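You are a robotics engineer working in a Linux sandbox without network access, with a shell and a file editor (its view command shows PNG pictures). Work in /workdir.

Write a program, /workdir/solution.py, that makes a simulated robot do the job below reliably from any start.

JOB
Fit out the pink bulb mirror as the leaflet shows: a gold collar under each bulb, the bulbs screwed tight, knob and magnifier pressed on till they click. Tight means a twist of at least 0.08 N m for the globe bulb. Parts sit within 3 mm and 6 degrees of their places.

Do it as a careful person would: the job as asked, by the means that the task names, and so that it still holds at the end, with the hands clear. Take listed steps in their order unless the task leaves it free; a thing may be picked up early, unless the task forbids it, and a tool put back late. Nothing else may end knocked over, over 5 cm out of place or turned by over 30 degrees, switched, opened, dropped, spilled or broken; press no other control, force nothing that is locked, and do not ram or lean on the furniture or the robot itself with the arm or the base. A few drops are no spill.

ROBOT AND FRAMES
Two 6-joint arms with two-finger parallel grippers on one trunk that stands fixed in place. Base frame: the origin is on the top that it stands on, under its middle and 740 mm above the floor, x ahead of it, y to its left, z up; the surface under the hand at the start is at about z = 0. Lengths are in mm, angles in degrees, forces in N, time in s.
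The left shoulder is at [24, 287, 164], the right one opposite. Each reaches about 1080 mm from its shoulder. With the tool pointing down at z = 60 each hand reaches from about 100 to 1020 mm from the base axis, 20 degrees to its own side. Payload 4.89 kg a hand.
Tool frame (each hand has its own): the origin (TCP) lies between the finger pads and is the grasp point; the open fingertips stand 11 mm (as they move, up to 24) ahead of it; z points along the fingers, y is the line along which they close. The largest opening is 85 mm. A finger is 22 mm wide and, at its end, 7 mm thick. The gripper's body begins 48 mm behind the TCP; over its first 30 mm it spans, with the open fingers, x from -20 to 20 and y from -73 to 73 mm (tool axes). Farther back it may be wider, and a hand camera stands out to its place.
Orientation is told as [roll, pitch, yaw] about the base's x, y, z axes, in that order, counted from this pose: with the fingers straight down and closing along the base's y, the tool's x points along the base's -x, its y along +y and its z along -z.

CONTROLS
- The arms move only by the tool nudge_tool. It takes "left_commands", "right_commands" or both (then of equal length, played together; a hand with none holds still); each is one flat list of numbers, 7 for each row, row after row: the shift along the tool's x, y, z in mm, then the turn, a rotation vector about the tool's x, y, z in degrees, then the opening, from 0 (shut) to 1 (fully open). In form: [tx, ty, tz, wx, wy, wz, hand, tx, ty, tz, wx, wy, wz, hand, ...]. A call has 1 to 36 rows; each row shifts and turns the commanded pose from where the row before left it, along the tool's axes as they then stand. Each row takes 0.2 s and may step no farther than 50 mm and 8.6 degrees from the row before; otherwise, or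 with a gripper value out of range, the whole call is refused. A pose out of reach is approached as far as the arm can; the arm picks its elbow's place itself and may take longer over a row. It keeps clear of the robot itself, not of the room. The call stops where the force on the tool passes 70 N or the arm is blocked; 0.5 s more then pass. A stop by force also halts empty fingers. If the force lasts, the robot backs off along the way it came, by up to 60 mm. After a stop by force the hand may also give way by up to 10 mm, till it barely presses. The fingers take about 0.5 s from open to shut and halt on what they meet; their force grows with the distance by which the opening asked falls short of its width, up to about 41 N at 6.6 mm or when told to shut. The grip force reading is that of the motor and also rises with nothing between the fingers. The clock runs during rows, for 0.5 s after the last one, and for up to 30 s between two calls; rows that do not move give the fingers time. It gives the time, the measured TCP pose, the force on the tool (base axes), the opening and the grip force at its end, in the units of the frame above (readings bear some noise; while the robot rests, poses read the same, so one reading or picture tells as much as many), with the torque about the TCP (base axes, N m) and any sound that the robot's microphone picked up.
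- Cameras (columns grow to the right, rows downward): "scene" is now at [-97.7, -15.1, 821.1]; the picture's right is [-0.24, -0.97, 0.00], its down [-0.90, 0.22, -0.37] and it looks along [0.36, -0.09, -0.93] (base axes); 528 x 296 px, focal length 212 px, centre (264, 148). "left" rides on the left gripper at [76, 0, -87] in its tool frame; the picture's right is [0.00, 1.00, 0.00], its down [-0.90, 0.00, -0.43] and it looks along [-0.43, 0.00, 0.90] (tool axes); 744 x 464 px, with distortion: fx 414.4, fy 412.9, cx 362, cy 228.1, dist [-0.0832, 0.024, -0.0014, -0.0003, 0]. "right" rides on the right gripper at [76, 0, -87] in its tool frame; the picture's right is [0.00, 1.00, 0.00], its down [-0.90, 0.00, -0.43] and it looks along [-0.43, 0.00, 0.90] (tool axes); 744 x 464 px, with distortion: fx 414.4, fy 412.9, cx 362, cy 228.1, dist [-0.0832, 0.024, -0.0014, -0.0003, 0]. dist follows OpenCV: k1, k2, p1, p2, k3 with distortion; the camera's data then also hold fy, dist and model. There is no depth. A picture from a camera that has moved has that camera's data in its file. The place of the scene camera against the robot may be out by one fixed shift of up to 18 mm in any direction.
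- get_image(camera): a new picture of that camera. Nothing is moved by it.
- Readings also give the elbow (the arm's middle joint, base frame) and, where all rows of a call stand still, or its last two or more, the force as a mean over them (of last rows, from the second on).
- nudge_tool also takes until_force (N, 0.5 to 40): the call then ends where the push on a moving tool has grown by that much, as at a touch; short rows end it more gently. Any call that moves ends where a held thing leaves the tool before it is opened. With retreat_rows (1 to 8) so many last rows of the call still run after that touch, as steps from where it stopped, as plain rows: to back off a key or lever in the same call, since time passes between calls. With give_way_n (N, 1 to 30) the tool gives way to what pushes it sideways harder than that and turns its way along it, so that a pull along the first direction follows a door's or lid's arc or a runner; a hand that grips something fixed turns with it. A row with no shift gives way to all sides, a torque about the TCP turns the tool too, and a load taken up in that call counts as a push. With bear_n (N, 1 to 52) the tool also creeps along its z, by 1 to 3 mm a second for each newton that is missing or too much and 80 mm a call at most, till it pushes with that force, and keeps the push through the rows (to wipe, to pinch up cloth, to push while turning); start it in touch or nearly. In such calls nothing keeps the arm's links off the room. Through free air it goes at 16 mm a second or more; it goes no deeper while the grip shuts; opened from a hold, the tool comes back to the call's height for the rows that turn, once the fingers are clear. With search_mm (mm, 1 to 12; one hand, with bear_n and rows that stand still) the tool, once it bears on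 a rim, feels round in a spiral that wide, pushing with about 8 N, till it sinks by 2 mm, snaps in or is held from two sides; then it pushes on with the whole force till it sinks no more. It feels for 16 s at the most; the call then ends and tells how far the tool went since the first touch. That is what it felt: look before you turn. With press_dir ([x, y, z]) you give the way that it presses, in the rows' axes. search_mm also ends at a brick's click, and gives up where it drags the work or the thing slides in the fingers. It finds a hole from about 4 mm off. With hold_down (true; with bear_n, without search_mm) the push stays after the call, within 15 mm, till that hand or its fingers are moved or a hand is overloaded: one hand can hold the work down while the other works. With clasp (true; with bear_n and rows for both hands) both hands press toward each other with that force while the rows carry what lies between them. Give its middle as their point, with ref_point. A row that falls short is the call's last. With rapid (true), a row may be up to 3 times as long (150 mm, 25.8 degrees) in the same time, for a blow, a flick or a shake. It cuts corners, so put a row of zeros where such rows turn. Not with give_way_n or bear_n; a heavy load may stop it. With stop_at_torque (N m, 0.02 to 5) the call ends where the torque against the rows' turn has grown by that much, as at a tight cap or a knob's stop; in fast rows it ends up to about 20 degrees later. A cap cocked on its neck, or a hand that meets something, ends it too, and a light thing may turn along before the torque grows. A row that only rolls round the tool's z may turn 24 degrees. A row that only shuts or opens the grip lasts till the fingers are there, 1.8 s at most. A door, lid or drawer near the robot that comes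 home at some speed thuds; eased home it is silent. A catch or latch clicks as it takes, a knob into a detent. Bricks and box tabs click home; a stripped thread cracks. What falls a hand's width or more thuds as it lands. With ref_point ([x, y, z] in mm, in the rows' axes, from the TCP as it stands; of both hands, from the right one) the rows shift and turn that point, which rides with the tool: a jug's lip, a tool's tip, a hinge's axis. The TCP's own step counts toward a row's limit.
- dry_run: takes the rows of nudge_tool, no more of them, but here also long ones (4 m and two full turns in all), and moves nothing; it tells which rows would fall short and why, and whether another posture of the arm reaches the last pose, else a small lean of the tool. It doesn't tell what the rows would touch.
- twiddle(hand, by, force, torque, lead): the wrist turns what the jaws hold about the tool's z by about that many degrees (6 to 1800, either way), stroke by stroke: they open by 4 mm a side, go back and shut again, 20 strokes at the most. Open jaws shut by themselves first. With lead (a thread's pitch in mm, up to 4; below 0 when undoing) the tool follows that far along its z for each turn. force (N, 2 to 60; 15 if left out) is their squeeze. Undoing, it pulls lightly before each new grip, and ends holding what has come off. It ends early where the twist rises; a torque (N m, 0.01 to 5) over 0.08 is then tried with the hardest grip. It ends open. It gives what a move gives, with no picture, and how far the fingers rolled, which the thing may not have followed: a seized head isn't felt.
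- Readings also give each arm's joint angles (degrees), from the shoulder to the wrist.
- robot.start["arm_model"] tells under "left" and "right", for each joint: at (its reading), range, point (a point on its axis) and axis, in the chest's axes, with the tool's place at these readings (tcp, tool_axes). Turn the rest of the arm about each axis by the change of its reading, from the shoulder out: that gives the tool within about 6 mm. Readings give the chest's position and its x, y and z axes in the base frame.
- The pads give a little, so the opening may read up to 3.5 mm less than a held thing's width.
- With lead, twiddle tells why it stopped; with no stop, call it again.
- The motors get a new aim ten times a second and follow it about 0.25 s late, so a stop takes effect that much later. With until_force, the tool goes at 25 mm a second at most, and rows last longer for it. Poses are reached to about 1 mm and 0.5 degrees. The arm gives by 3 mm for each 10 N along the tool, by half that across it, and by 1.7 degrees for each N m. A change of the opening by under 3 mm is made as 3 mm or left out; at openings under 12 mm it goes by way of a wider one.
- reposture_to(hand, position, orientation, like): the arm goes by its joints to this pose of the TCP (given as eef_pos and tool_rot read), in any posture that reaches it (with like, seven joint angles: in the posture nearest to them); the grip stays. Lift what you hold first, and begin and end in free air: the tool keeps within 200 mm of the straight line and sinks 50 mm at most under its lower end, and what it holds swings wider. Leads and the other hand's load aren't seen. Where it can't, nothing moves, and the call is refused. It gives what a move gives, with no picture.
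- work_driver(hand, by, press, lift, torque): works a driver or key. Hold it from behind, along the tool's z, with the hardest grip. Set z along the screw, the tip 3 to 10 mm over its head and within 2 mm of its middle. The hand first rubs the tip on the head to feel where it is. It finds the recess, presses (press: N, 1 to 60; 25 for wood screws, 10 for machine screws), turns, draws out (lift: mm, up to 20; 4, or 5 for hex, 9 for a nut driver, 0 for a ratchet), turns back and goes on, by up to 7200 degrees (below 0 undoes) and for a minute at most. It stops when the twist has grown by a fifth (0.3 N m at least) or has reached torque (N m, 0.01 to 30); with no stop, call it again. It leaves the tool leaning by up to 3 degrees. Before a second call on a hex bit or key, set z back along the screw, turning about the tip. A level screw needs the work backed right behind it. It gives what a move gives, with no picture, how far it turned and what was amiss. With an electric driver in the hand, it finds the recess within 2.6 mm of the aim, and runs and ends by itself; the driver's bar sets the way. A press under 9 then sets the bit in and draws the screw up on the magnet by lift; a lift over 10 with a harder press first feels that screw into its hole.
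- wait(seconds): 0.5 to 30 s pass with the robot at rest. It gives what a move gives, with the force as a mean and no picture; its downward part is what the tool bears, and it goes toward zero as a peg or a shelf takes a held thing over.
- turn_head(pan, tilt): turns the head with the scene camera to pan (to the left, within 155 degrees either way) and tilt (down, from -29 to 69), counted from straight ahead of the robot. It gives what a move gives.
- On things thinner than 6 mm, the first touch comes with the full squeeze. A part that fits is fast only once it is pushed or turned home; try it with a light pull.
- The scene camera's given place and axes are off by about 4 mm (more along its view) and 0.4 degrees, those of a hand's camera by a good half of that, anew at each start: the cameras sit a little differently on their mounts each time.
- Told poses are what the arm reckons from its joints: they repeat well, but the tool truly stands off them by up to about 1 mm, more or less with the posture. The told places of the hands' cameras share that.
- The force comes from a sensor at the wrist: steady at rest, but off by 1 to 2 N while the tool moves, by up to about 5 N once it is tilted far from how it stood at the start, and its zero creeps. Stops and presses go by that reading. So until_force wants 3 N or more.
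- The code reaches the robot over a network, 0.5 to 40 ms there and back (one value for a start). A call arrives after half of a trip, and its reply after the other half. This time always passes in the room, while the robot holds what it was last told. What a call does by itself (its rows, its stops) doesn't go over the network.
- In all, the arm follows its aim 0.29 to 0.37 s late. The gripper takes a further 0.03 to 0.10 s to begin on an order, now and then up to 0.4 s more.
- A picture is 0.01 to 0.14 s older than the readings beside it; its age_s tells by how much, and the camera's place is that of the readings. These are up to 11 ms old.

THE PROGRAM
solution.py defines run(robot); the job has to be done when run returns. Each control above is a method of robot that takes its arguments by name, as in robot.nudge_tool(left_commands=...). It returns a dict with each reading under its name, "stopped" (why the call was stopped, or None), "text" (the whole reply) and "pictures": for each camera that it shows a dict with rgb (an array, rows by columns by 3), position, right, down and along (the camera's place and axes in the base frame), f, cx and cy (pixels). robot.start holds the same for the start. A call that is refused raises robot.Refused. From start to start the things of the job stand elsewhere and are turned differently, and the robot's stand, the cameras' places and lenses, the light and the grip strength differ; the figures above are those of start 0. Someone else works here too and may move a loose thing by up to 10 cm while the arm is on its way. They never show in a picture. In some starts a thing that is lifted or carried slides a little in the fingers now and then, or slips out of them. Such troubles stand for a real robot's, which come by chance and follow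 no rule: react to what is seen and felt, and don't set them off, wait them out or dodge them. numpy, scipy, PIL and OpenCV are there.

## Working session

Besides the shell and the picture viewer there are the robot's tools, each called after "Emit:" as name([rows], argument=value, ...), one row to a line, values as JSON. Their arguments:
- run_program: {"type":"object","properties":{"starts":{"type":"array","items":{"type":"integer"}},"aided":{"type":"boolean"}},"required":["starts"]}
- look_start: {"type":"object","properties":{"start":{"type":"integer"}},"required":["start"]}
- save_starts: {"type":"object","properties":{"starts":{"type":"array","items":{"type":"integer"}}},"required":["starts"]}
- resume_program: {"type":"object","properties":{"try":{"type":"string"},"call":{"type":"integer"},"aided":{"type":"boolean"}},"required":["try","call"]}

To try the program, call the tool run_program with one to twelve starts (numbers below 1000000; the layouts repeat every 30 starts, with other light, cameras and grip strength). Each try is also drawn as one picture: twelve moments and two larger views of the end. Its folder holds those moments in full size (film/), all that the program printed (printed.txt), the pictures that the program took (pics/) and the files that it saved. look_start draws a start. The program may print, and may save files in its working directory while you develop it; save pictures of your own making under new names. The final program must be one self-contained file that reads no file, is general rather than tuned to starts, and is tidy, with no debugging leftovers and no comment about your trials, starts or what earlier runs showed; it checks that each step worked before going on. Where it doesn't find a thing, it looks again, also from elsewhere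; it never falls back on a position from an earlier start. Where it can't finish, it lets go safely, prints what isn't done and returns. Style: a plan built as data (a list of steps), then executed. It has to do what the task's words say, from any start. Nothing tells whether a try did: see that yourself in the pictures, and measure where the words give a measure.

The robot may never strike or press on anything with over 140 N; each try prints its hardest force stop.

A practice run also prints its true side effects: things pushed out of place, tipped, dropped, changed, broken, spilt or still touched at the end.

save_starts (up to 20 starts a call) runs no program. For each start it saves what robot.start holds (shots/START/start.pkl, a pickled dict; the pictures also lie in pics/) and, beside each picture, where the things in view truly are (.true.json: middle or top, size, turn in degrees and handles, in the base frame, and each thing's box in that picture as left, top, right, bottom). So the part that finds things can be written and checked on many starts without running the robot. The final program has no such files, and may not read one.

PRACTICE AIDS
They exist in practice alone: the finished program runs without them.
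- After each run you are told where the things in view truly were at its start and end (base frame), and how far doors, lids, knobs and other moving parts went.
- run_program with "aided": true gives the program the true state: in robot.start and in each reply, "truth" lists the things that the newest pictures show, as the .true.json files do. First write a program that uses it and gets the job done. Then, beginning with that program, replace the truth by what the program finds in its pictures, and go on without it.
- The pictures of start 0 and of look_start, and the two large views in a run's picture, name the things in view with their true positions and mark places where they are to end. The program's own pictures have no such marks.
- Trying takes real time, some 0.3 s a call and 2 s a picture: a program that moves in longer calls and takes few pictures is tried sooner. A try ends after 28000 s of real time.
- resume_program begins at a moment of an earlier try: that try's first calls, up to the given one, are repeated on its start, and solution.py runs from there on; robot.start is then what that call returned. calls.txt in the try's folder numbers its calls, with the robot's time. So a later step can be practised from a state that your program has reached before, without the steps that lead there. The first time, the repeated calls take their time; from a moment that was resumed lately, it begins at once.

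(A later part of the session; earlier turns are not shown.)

Emit:
run_program(starts=[1024,1025,1026,1027,1028,1029], aided=false)

```text
start 1024: the program ran to its end; ended at 1202 s after 465 calls; force stops 0; side effects: none; picture: runs/041_start1024/film.png
truly, at the start (base frame, mm): mirror frame middle [280.0, -25.0, 26.0], turned -90.0 degrees; bulb collar middle [42.0, 206.0, 7.0], turned -114.0 degrees; bulb collar middle [124.0, 227.0, 7.0], turned 48.0 degrees; bulb collar middle [231.0, 316.0, 7.0], turned -92.0 degrees; bulb collar middle [231.0, 191.0, 7.0], turned -51.0 degrees; bulb collar middle [396.0, 196.0, 7.0], turned 169.0 degrees; globe bulb middle [109.0, -260.0, 17.0], turned -154.0 degrees; globe bulb middle [510.0, -343.0, 17.0], turned -47.0 degrees; globe bulb middle [94.0, -79.0, 17.0], turned -31.0 degrees; globe bulb middle [285.0, -370.0, 17.0], turned -166.0 degrees; dimmer knob middle [455.0, 283.0, 10.0], turned 102.0 degrees; round magnifier middle [319.0, 192.0, 7.0], turned 175.0 degrees; mirror leaflet middle [557.0, -1.0, 133.0], turned -88.0 degrees; bulb rack middle [305.0, -270.0, 15.0], turned -90.0 degrees; grommet cover middle [367.0, 425.0, 7.0], turned -90.0 degrees
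truly, at the end (base frame, mm): mirror frame middle [279.0, -24.0, 26.0], turned -90.0 degrees; bulb collar middle [234.0, -143.0, 35.0], turned -123.0 degrees; bulb collar middle [339.0, 95.0, 35.0], turned 46.0 degrees; bulb collar middle [234.0, 94.0, 35.0], turned -91.0 degrees; bulb collar middle [340.0, -141.0, 35.0], turned -120.0 degrees; bulb collar middle [381.0, -23.0, 35.0], turned 128.0 degrees; globe bulb middle [381.0, -24.0, 68.0], turned 142.0 degrees; globe bulb middle [338.0, 94.0, 68.0], turned -28.0 degrees; globe bulb middle [339.0, -142.0, 68.0], turned -66.0 degrees; globe bulb middle [234.0, -142.0, 68.0], turned -47.0 degrees; globe bulb middle [233.0, 94.0, 68.0], turned -98.0 degrees; dimmer knob middle [175.0, -86.0, 41.0], turned 52.0 degrees; round magnifier middle [177.0, 31.0, 38.0], turned 165.0 degrees; mirror leaflet middle [557.0, -1.0, 133.0], turned -88.0 degrees; grommet cover middle [367.0, 425.0, 7.0], turned -90.0 degrees
The mirror is fitted out.

start 1025: the program ran to its end; ended at 1150 s after 483 calls; force stops 0; side effects: none; picture: runs/041_start1025/film.png
truly, at the start (base frame, mm): mirror frame middle [250.0, -93.0, 26.0], turned 104.0 degrees; bulb collar middle [167.0, 148.0, 7.0], turned 28.0 degrees; bulb collar middle [404.0, 259.0, 7.0], turned -88.0 degrees; bulb collar middle [195.0, 253.0, 7.0], turned -143.0 degrees; bulb collar middle [457.0, 187.0, 7.0], turned 146.0 degrees; bulb collar middle [467.0, 98.0, 7.0], turned -111.0 degrees; globe bulb middle [276.0, -385.0, 17.0], turned -38.0 degrees; globe bulb middle [436.0, -386.0, 18.0], turned 33.0 degrees; globe bulb middle [463.0, -141.0, 17.0], turned -88.0 degrees; dimmer knob middle [306.0, 165.0, 10.0], turned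 110.0 degrees; round magnifier middle [541.0, 269.0, 7.0], turned -10.0 degrees; mirror leaflet middle [624.0, -80.0, 133.0], turned -92.0 degrees; grommet cover middle [417.0, 375.0, 7.0], turned -90.0 degrees; bulb rack middle [355.0, -320.0, 15.0], turned -90.0 degrees; cable grommet middle [437.0, 455.0, 10.0], turned -90.0 degrees
truly, at the end (base frame, mm): mirror frame middle [247.0, -95.0, 26.0], turned 104.0 degrees; bulb collar middle [262.0, 30.0, 35.0], turned 51.0 degrees; bulb collar middle [216.0, -223.0, 35.0], turned -142.0 degrees; bulb collar middle [318.0, -200.0, 35.0], turned 171.0 degrees; bulb collar middle [147.0, -119.0, 35.0], turned 109.0 degrees; bulb collar middle [161.0, 5.0, 35.0], turned -158.0 degrees; globe bulb middle [263.0, 30.0, 68.0], turned -63.0 degrees; globe bulb middle [216.0, -224.0, 68.0], turned -54.0 degrees; globe bulb middle [318.0, -199.0, 68.0], turned -101.0 degrees; globe bulb middle [148.0, -119.0, 68.0], turned 126.0 degrees; globe bulb middle [161.0, 5.0, 68.0], turned -58.0 degrees; dimmer knob middle [333.0, -10.0, 41.0], turned 113.0 degrees; round magnifier middle [359.0, -125.0, 38.0], turned -58.0 degrees; bulb rack middle [355.0, -319.0, 15.0], turned -90.0 degrees; mirror leaflet middle [624.0, -80.0, 133.0], turned -92.0 degrees
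collar 1: the collar isn't seen where it was
The mirror is fitted out.

start 1026: the program ran to its end; ended at 1233 s after 528 calls; force stops 0; side effects: none; picture: runs/041_start1026/film.png
truly, at the start (base frame, mm): mirror frame middle [367.0, 28.0, 26.0], turned -90.0 degrees; bulb collar middle [56.0, 254.0, 7.0], turned 118.0 degrees; bulb collar middle [180.0, 289.0, 7.0], turned -63.0 degrees; bulb collar middle [409.0, 319.0, 7.0], turned 161.0 degrees; bulb collar middle [121.0, 173.0, 7.0], turned -137.0 degrees; bulb collar middle [323.0, 331.0, 7.0], turned 20.0 degrees; globe bulb middle [366.0, -304.0, 17.0], turned -142.0 degrees; globe bulb middle [244.0, -173.0, 17.0], turned 13.0 degrees; globe bulb middle [586.0, -300.0, 17.0], turned -72.0 degrees; globe bulb middle [73.0, -251.0, 17.0], turned -180.0 degrees; globe bulb middle [258.0, -321.0, 17.0], turned -39.0 degrees; dimmer knob middle [455.0, 229.0, 10.0], turned 124.0 degrees; round magnifier middle [393.0, 225.0, 7.0], turned -90.0 degrees; mirror leaflet middle [630.0, 123.0, 133.0], turned -90.0 degrees; bulb rack middle [355.0, -220.0, 15.0], turned -90.0 degrees; grommet cover middle [417.0, 475.0, 7.0], turned -90.0 degrees
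truly, at the end (base frame, mm): mirror frame middle [366.0, 26.0, 26.0], turned -90.0 degrees; bulb collar middle [322.0, -92.0, 35.0], turned 67.0 degrees; bulb collar middle [320.0, 144.0, 35.0], turned -92.0 degrees; bulb collar middle [427.0, -91.0, 35.0], turned 74.0 degrees; bulb collar middle [425.0, 145.0, 35.0], turned -137.0 degrees; bulb collar middle [468.0, 27.0, 35.0], turned -19.0 degrees; globe bulb middle [320.0, 144.0, 68.0], turned -53.0 degrees; globe bulb middle [468.0, 27.0, 68.0], turned -78.0 degrees; globe bulb middle [322.0, -92.0, 68.0], turned -21.0 degrees; globe bulb middle [425.0, 145.0, 68.0], turned -129.0 degrees; globe bulb middle [427.0, -91.0, 68.0], turned 101.0 degrees; dimmer knob middle [262.0, -37.0, 41.0], turned 95.0 degrees; round magnifier middle [263.0, 80.0, 38.0], turned -120.0 degrees; bulb rack middle [355.0, -220.0, 15.0], turned -90.0 degrees
collar 2: the collar isn't seen where it was
bulb 2: the left hand was stopped on its way up (stopped in row 3 (left hand): the held thing left the tool; the commanded pose is now the measured one)
The mirror is fitted out.

start 1027: the program ran to its end; ended at 1202 s after 495 calls; force stops 0; side effects: none; picture: runs/041_start1027/film.png
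truly, at the start (base frame, mm): mirror frame middle [335.0, 19.0, 26.0], turned -89.0 degrees; bulb collar middle [221.0, 381.0, 7.0], turned -70.0 degrees; bulb collar middle [399.0, 358.0, 7.0], turned -23.0 degrees; bulb collar middle [104.0, 209.0, 7.0], turned 78.0 degrees; bulb collar middle [353.0, 250.0, 7.0], turned -147.0 degrees; bulb collar middle [182.0, 268.0, 7.0], turned 91.0 degrees; globe bulb middle [111.0, -140.0, 17.0], turned 179.0 degrees; globe bulb middle [394.0, -362.0, 17.0], turned -10.0 degrees; globe bulb middle [406.0, -172.0, 17.0], turned 88.0 degrees; globe bulb middle [501.0, -324.0, 17.0], turned -140.0 degrees; globe bulb middle [332.0, -294.0, 17.0], turned -150.0 degrees; dimmer knob middle [292.0, 396.0, 10.0], turned 98.0 degrees; round magnifier middle [449.0, 252.0, 7.0], turned -175.0 degrees; mirror leaflet middle [619.0, -1.0, 133.0], turned -89.0 degrees; grommet cover middle [417.0, 475.0, 7.0], turned -90.0 degrees; cable grommet middle [437.0, 555.0, 10.0], turned -90.0 degrees
truly, at the end (base frame, mm): mirror frame middle [334.0, 17.0, 26.0], turned -89.0 degrees; bulb collar middle [288.0, 135.0, 35.0], turned -109.0 degrees; bulb collar middle [396.0, -100.0, 35.0], turned -122.0 degrees; bulb collar middle [392.0, 135.0, 35.0], turned 98.0 degrees; bulb collar middle [436.0, 18.0, 35.0], turned -177.0 degrees; bulb collar middle [291.0, -102.0, 35.0], turned 61.0 degrees; globe bulb middle [395.0, -100.0, 68.0], turned 160.0 degrees; globe bulb middle [290.0, -101.0, 68.0], turned -63.0 degrees; globe bulb middle [436.0, 18.0, 68.0], turned 28.0 degrees; globe bulb middle [287.0, 135.0, 68.0], turned -46.0 degrees; globe bulb middle [392.0, 136.0, 68.0], turned -94.0 degrees; dimmer knob middle [231.0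, -46.0, 41.0], turned 20.0 degrees; round magnifier middle [231.0, 71.0, 38.0], turned 157.0 degrees; bulb rack middle [355.0, -220.0, 15.0], turned -90.0 degrees; mirror leaflet middle [619.0, -1.0, 133.0], turned -89.0 degrees
bulb 1: the bulb isn't seen where it was
The mirror is fitted out.

start 1028: the program ran to its end; ended at 1204 s after 494 calls; force stops 0; side effects: none; picture: runs/041_start1028/film.png
truly, at the start (base frame, mm): mirror frame middle [223.0, 2.0, 26.0], turned 175.0 degrees; bulb collar middle [235.0, 388.0, 7.0], turned 98.0 degrees; bulb collar middle [578.0, 346.0, 7.0], turned 136.0 degrees; bulb collar middle [73.0, 197.0, 7.0], turned -177.0 degrees; bulb collar middle [400.0, 201.0, 7.0], turned -62.0 degrees; bulb collar middle [173.0, 228.0, 7.0], turned -140.0 degrees; globe bulb middle [109.0, -230.0, 17.0], turned 25.0 degrees; globe bulb middle [303.0, -355.0, 17.0], turned -138.0 degrees; globe bulb middle [198.0, -358.0, 17.0], turned -128.0 degrees; globe bulb middle [344.0, -278.0, 17.0], turned 175.0 degrees; globe bulb middle [461.0, -324.0, 17.0], turned -145.0 degrees; dimmer knob middle [427.0, 386.0, 10.0], turned -105.0 degrees; round magnifier middle [465.0, 295.0, 7.0], turned -104.0 degrees; mirror leaflet middle [574.0, 25.0, 133.0], turned -90.0 degrees; bulb rack middle [305.0, -220.0, 15.0], turned -90.0 degrees; grommet cover middle [367.0, 475.0, 7.0], turned -90.0 degrees
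truly, at the end (base frame, mm): mirror frame middle [240.0, -7.0, 26.0], turned 177.0 degrees; bulb collar middle [360.0, 31.0, 35.0], turned 42.0 degrees; bulb collar middle [234.0, -109.0, 35.0], turned 88.0 degrees; bulb collar middle [126.0, 45.0, 35.0], turned -129.0 degrees; bulb collar middle [119.0, -60.0, 35.0], turned -15.0 degrees; bulb collar middle [354.0, -74.0, 35.0], turned -164.0 degrees; globe bulb middle [234.0, -109.0, 68.0], turned 11.0 degrees; globe bulb middle [354.0, -74.0, 68.0], turned -65.0 degrees; globe bulb middle [119.0, -60.0, 68.0], turned -41.0 degrees; globe bulb middle [361.0, 31.0, 68.0], turned -28.0 degrees; globe bulb middle [125.0, 45.0, 68.0], turned 12.0 degrees; dimmer knob middle [185.0, 100.0, 41.0], turned -169.0 degrees; round magnifier middle [301.0, 91.0, 38.0], turned -127.0 degrees; bulb rack middle [305.0, -220.0, 15.0], turned -90.0 degrees; mirror leaflet middle [574.0, 25.0, 133.0], turned -90.0 degrees
The mirror is fitted out.

start 1029: the program ran to its end; ended at 1136 s after 461 calls; force stops 0; side effects: none; picture: runs/041_start1029/film.png
truly, at the start (base frame, mm): mirror frame middle [330.0, -75.0, 26.0], turned -90.0 degrees; bulb collar middle [388.0, 282.0, 7.0], turned -8.0 degrees; bulb collar middle [459.0, 232.0, 7.0], turned 85.0 degrees; bulb collar middle [338.0, 159.0, 7.0], turned -8.0 degrees; bulb collar middle [280.0, 245.0, 7.0], turned 85.0 degrees; bulb collar middle [541.0, 228.0, 7.0], turned 101.0 degrees; globe bulb middle [480.0, -423.0, 17.0], turned -67.0 degrees; globe bulb middle [115.0, -165.0, 17.0], turned -91.0 degrees; globe bulb middle [348.0, -255.0, 17.0], turned -168.0 degrees; globe bulb middle [496.0, -273.0, 17.0], turned -1.0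 degrees; dimmer knob middle [456.0, 118.0, 10.0], turned -78.0 degrees; round magnifier middle [128.0, 101.0, 7.0], turned -81.0 degrees; mirror leaflet middle [624.0, -75.0, 133.0], turned -90.0 degrees; bulb rack middle [355.0, -320.0, 15.0], turned -90.0 degrees
truly, at the end (base frame, mm): mirror frame middle [329.0, -75.0, 26.0], turned -90.0 degrees; bulb collar middle [390.0, 43.0, 35.0], turned -58.0 degrees; bulb collar middle [389.0, -193.0, 35.0], turned -4.0 degrees; bulb collar middle [283.0, -193.0, 35.0], turned -9.0 degrees; bulb collar middle [284.0, 42.0, 35.0], turned 33.0 degrees; bulb collar middle [431.0, -76.0, 35.0], turned 61.0 degrees; globe bulb middle [284.0, 43.0, 68.0], turned -41.0 degrees; globe bulb middle [389.0, 42.0, 68.0], turned -69.0 degrees; globe bulb middle [284.0, -193.0, 68.0], turned 130.0 degrees; globe bulb middle [431.0, -76.0, 68.0], turned 94.0 degrees; globe bulb middle [389.0, -194.0, 68.0], turned -70.0 degrees; dimmer knob middle [225.0, -137.0, 41.0], turned -92.0 degrees; round magnifier middle [227.0, -20.0, 38.0], turned -74.0 degrees; bulb rack middle [355.0, -320.0, 15.0], turned -90.0 degrees; mirror leaflet middle [624.0, -75.0, 133.0], turned -90.0 degrees
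The mirror is fitted out.
```

View /workdir/runs/041_start1026/film.png

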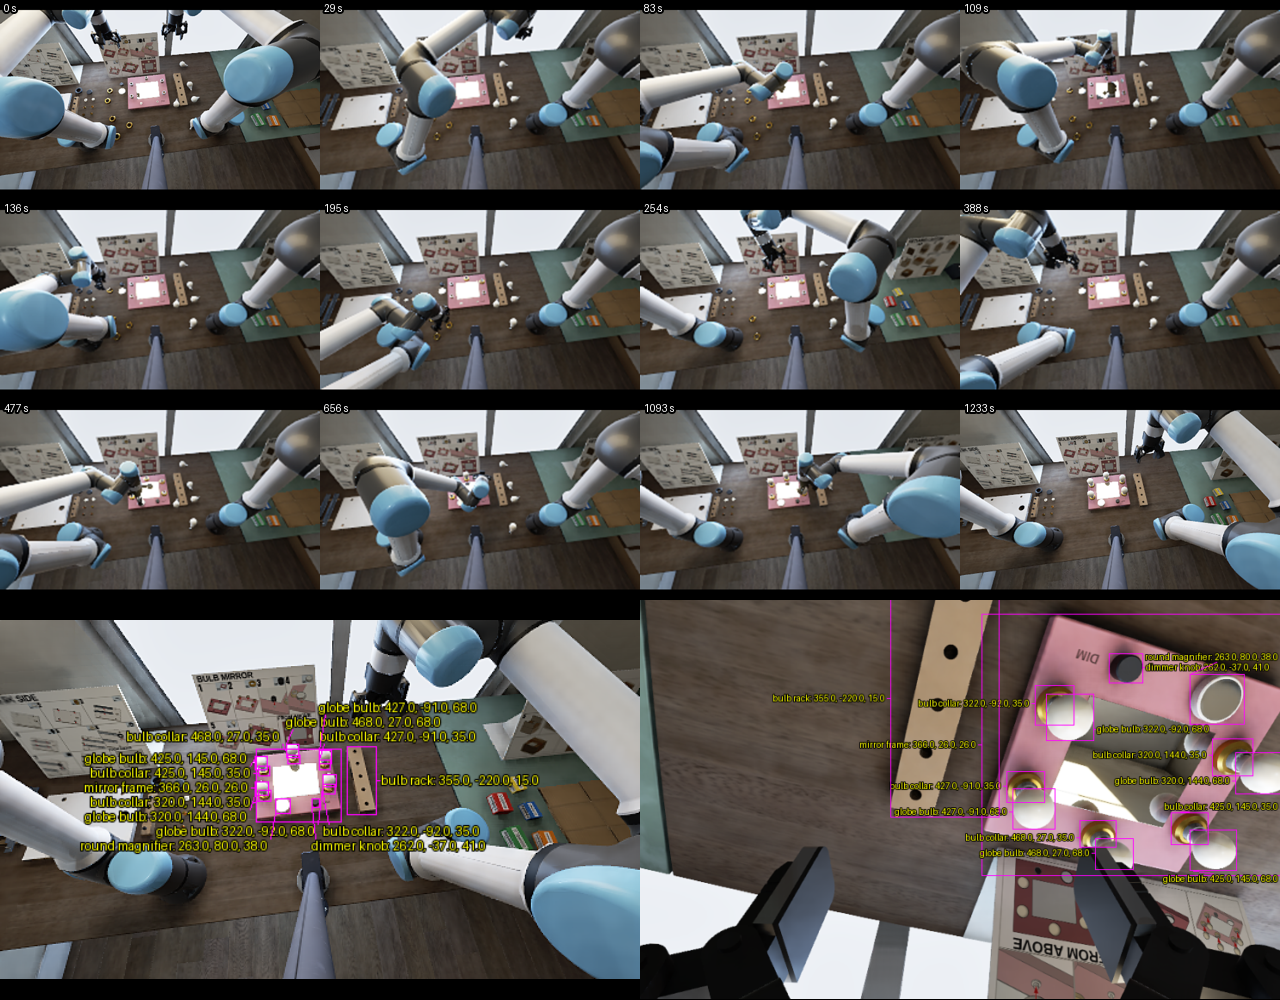

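```bash
cd /workdir && cmp solution.py keep/solution_039.py && echo same; for d in runs/039_* runs/040_* runs/041_*; do echo "== $d: $(tr '\n' '|' < $d/printed.txt | cut -c1-420)"; done; echo; grep -n -i "left the tool\|thud\|crack" runs/039_*/calls.txt runs/040_*/calls.txt runs/041_*/calls.txt | cut -c1-260 | head -20; head -5 runs/041_start1026/calls.txt | cut -c1-200
```

```text
same
== runs/039_start1000: The mirror is fitted out.|
== runs/039_start1001: collar 4: the collar isn't seen where it was|The mirror is fitted out.|
== runs/039_start1002: The mirror is fitted out.|
== runs/039_start1003: The mirror is fitted out.|
== runs/039_start1004: The mirror is fitted out.|
== runs/039_start1005: collar 5: the collar isn't seen where it was|The mirror is fitted out.|
== runs/039_start1006: The mirror is fitted out.|
== runs/039_start1007: The mirror is fitted out.|
== runs/039_start1008: collar 3: the collar isn't seen where it was|The mirror is fitted out.|
== runs/039_start1009: The mirror is fitted out.|
== runs/039_start1010: collar 4: the collar isn't seen where it was|The mirror is fitted out.|
== runs/039_start1011: The mirror is fitted out.|
== runs/040_start1012: The mirror is fitted out.|
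== runs/040_start1013: The mirror is fitted out.|
== runs/040_start1014: The mirror is fitted out.|
== runs/040_start1015: The mirror is fitted out.|
== runs/040_start1016: The mirror is fitted out.|
== runs/040_start1017: The mirror is fitted out.|
== runs/040_start1018: bulb 5: the right hand was stopped on its way up (stopped in row 3 (right hand): the held thing left the tool; the commanded pose is now the measured one)|bulb 5: the right hand doesn't get as far as the bulb|The mirror is fitted out.|
== runs/040_start1019: The mirror is fitted out.|
== runs/040_start1020: collar 5: the collar isn't seen where it was|The mirror is fitted out.|
== runs/040_start1021: The mirror is fitted out.|
== runs/040_start1022: The mirror is fitted out.|
== runs/040_start1023: The mirror is fitted out.|
== runs/041_start1024: The mirror is fitted out.|
== runs/041_start1025: collar 1: the collar isn't seen where it was|The mirror is fitted out.|
== runs/041_start1026: collar 2: the collar isn't seen where it was|bulb 2: the left hand was stopped on its way up (stopped in row 3 (left hand): the held thing left the tool; the commanded pose is now the measured one)|The mirror is fitted out.|
== runs/041_start1027: bulb 1: the bulb isn't seen where it was|The mirror is fitted out.|
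== runs/041_start1028: The mirror is fitted out.|
== runs/041_start1029: The mirror is fitted out.|

1 1.6 s nudge_tool
2 9.4 s nudge_tool
3 10.6 s nudge_tool
4 12.4 s nudge_tool
5 14.3 s nudge_tool
```

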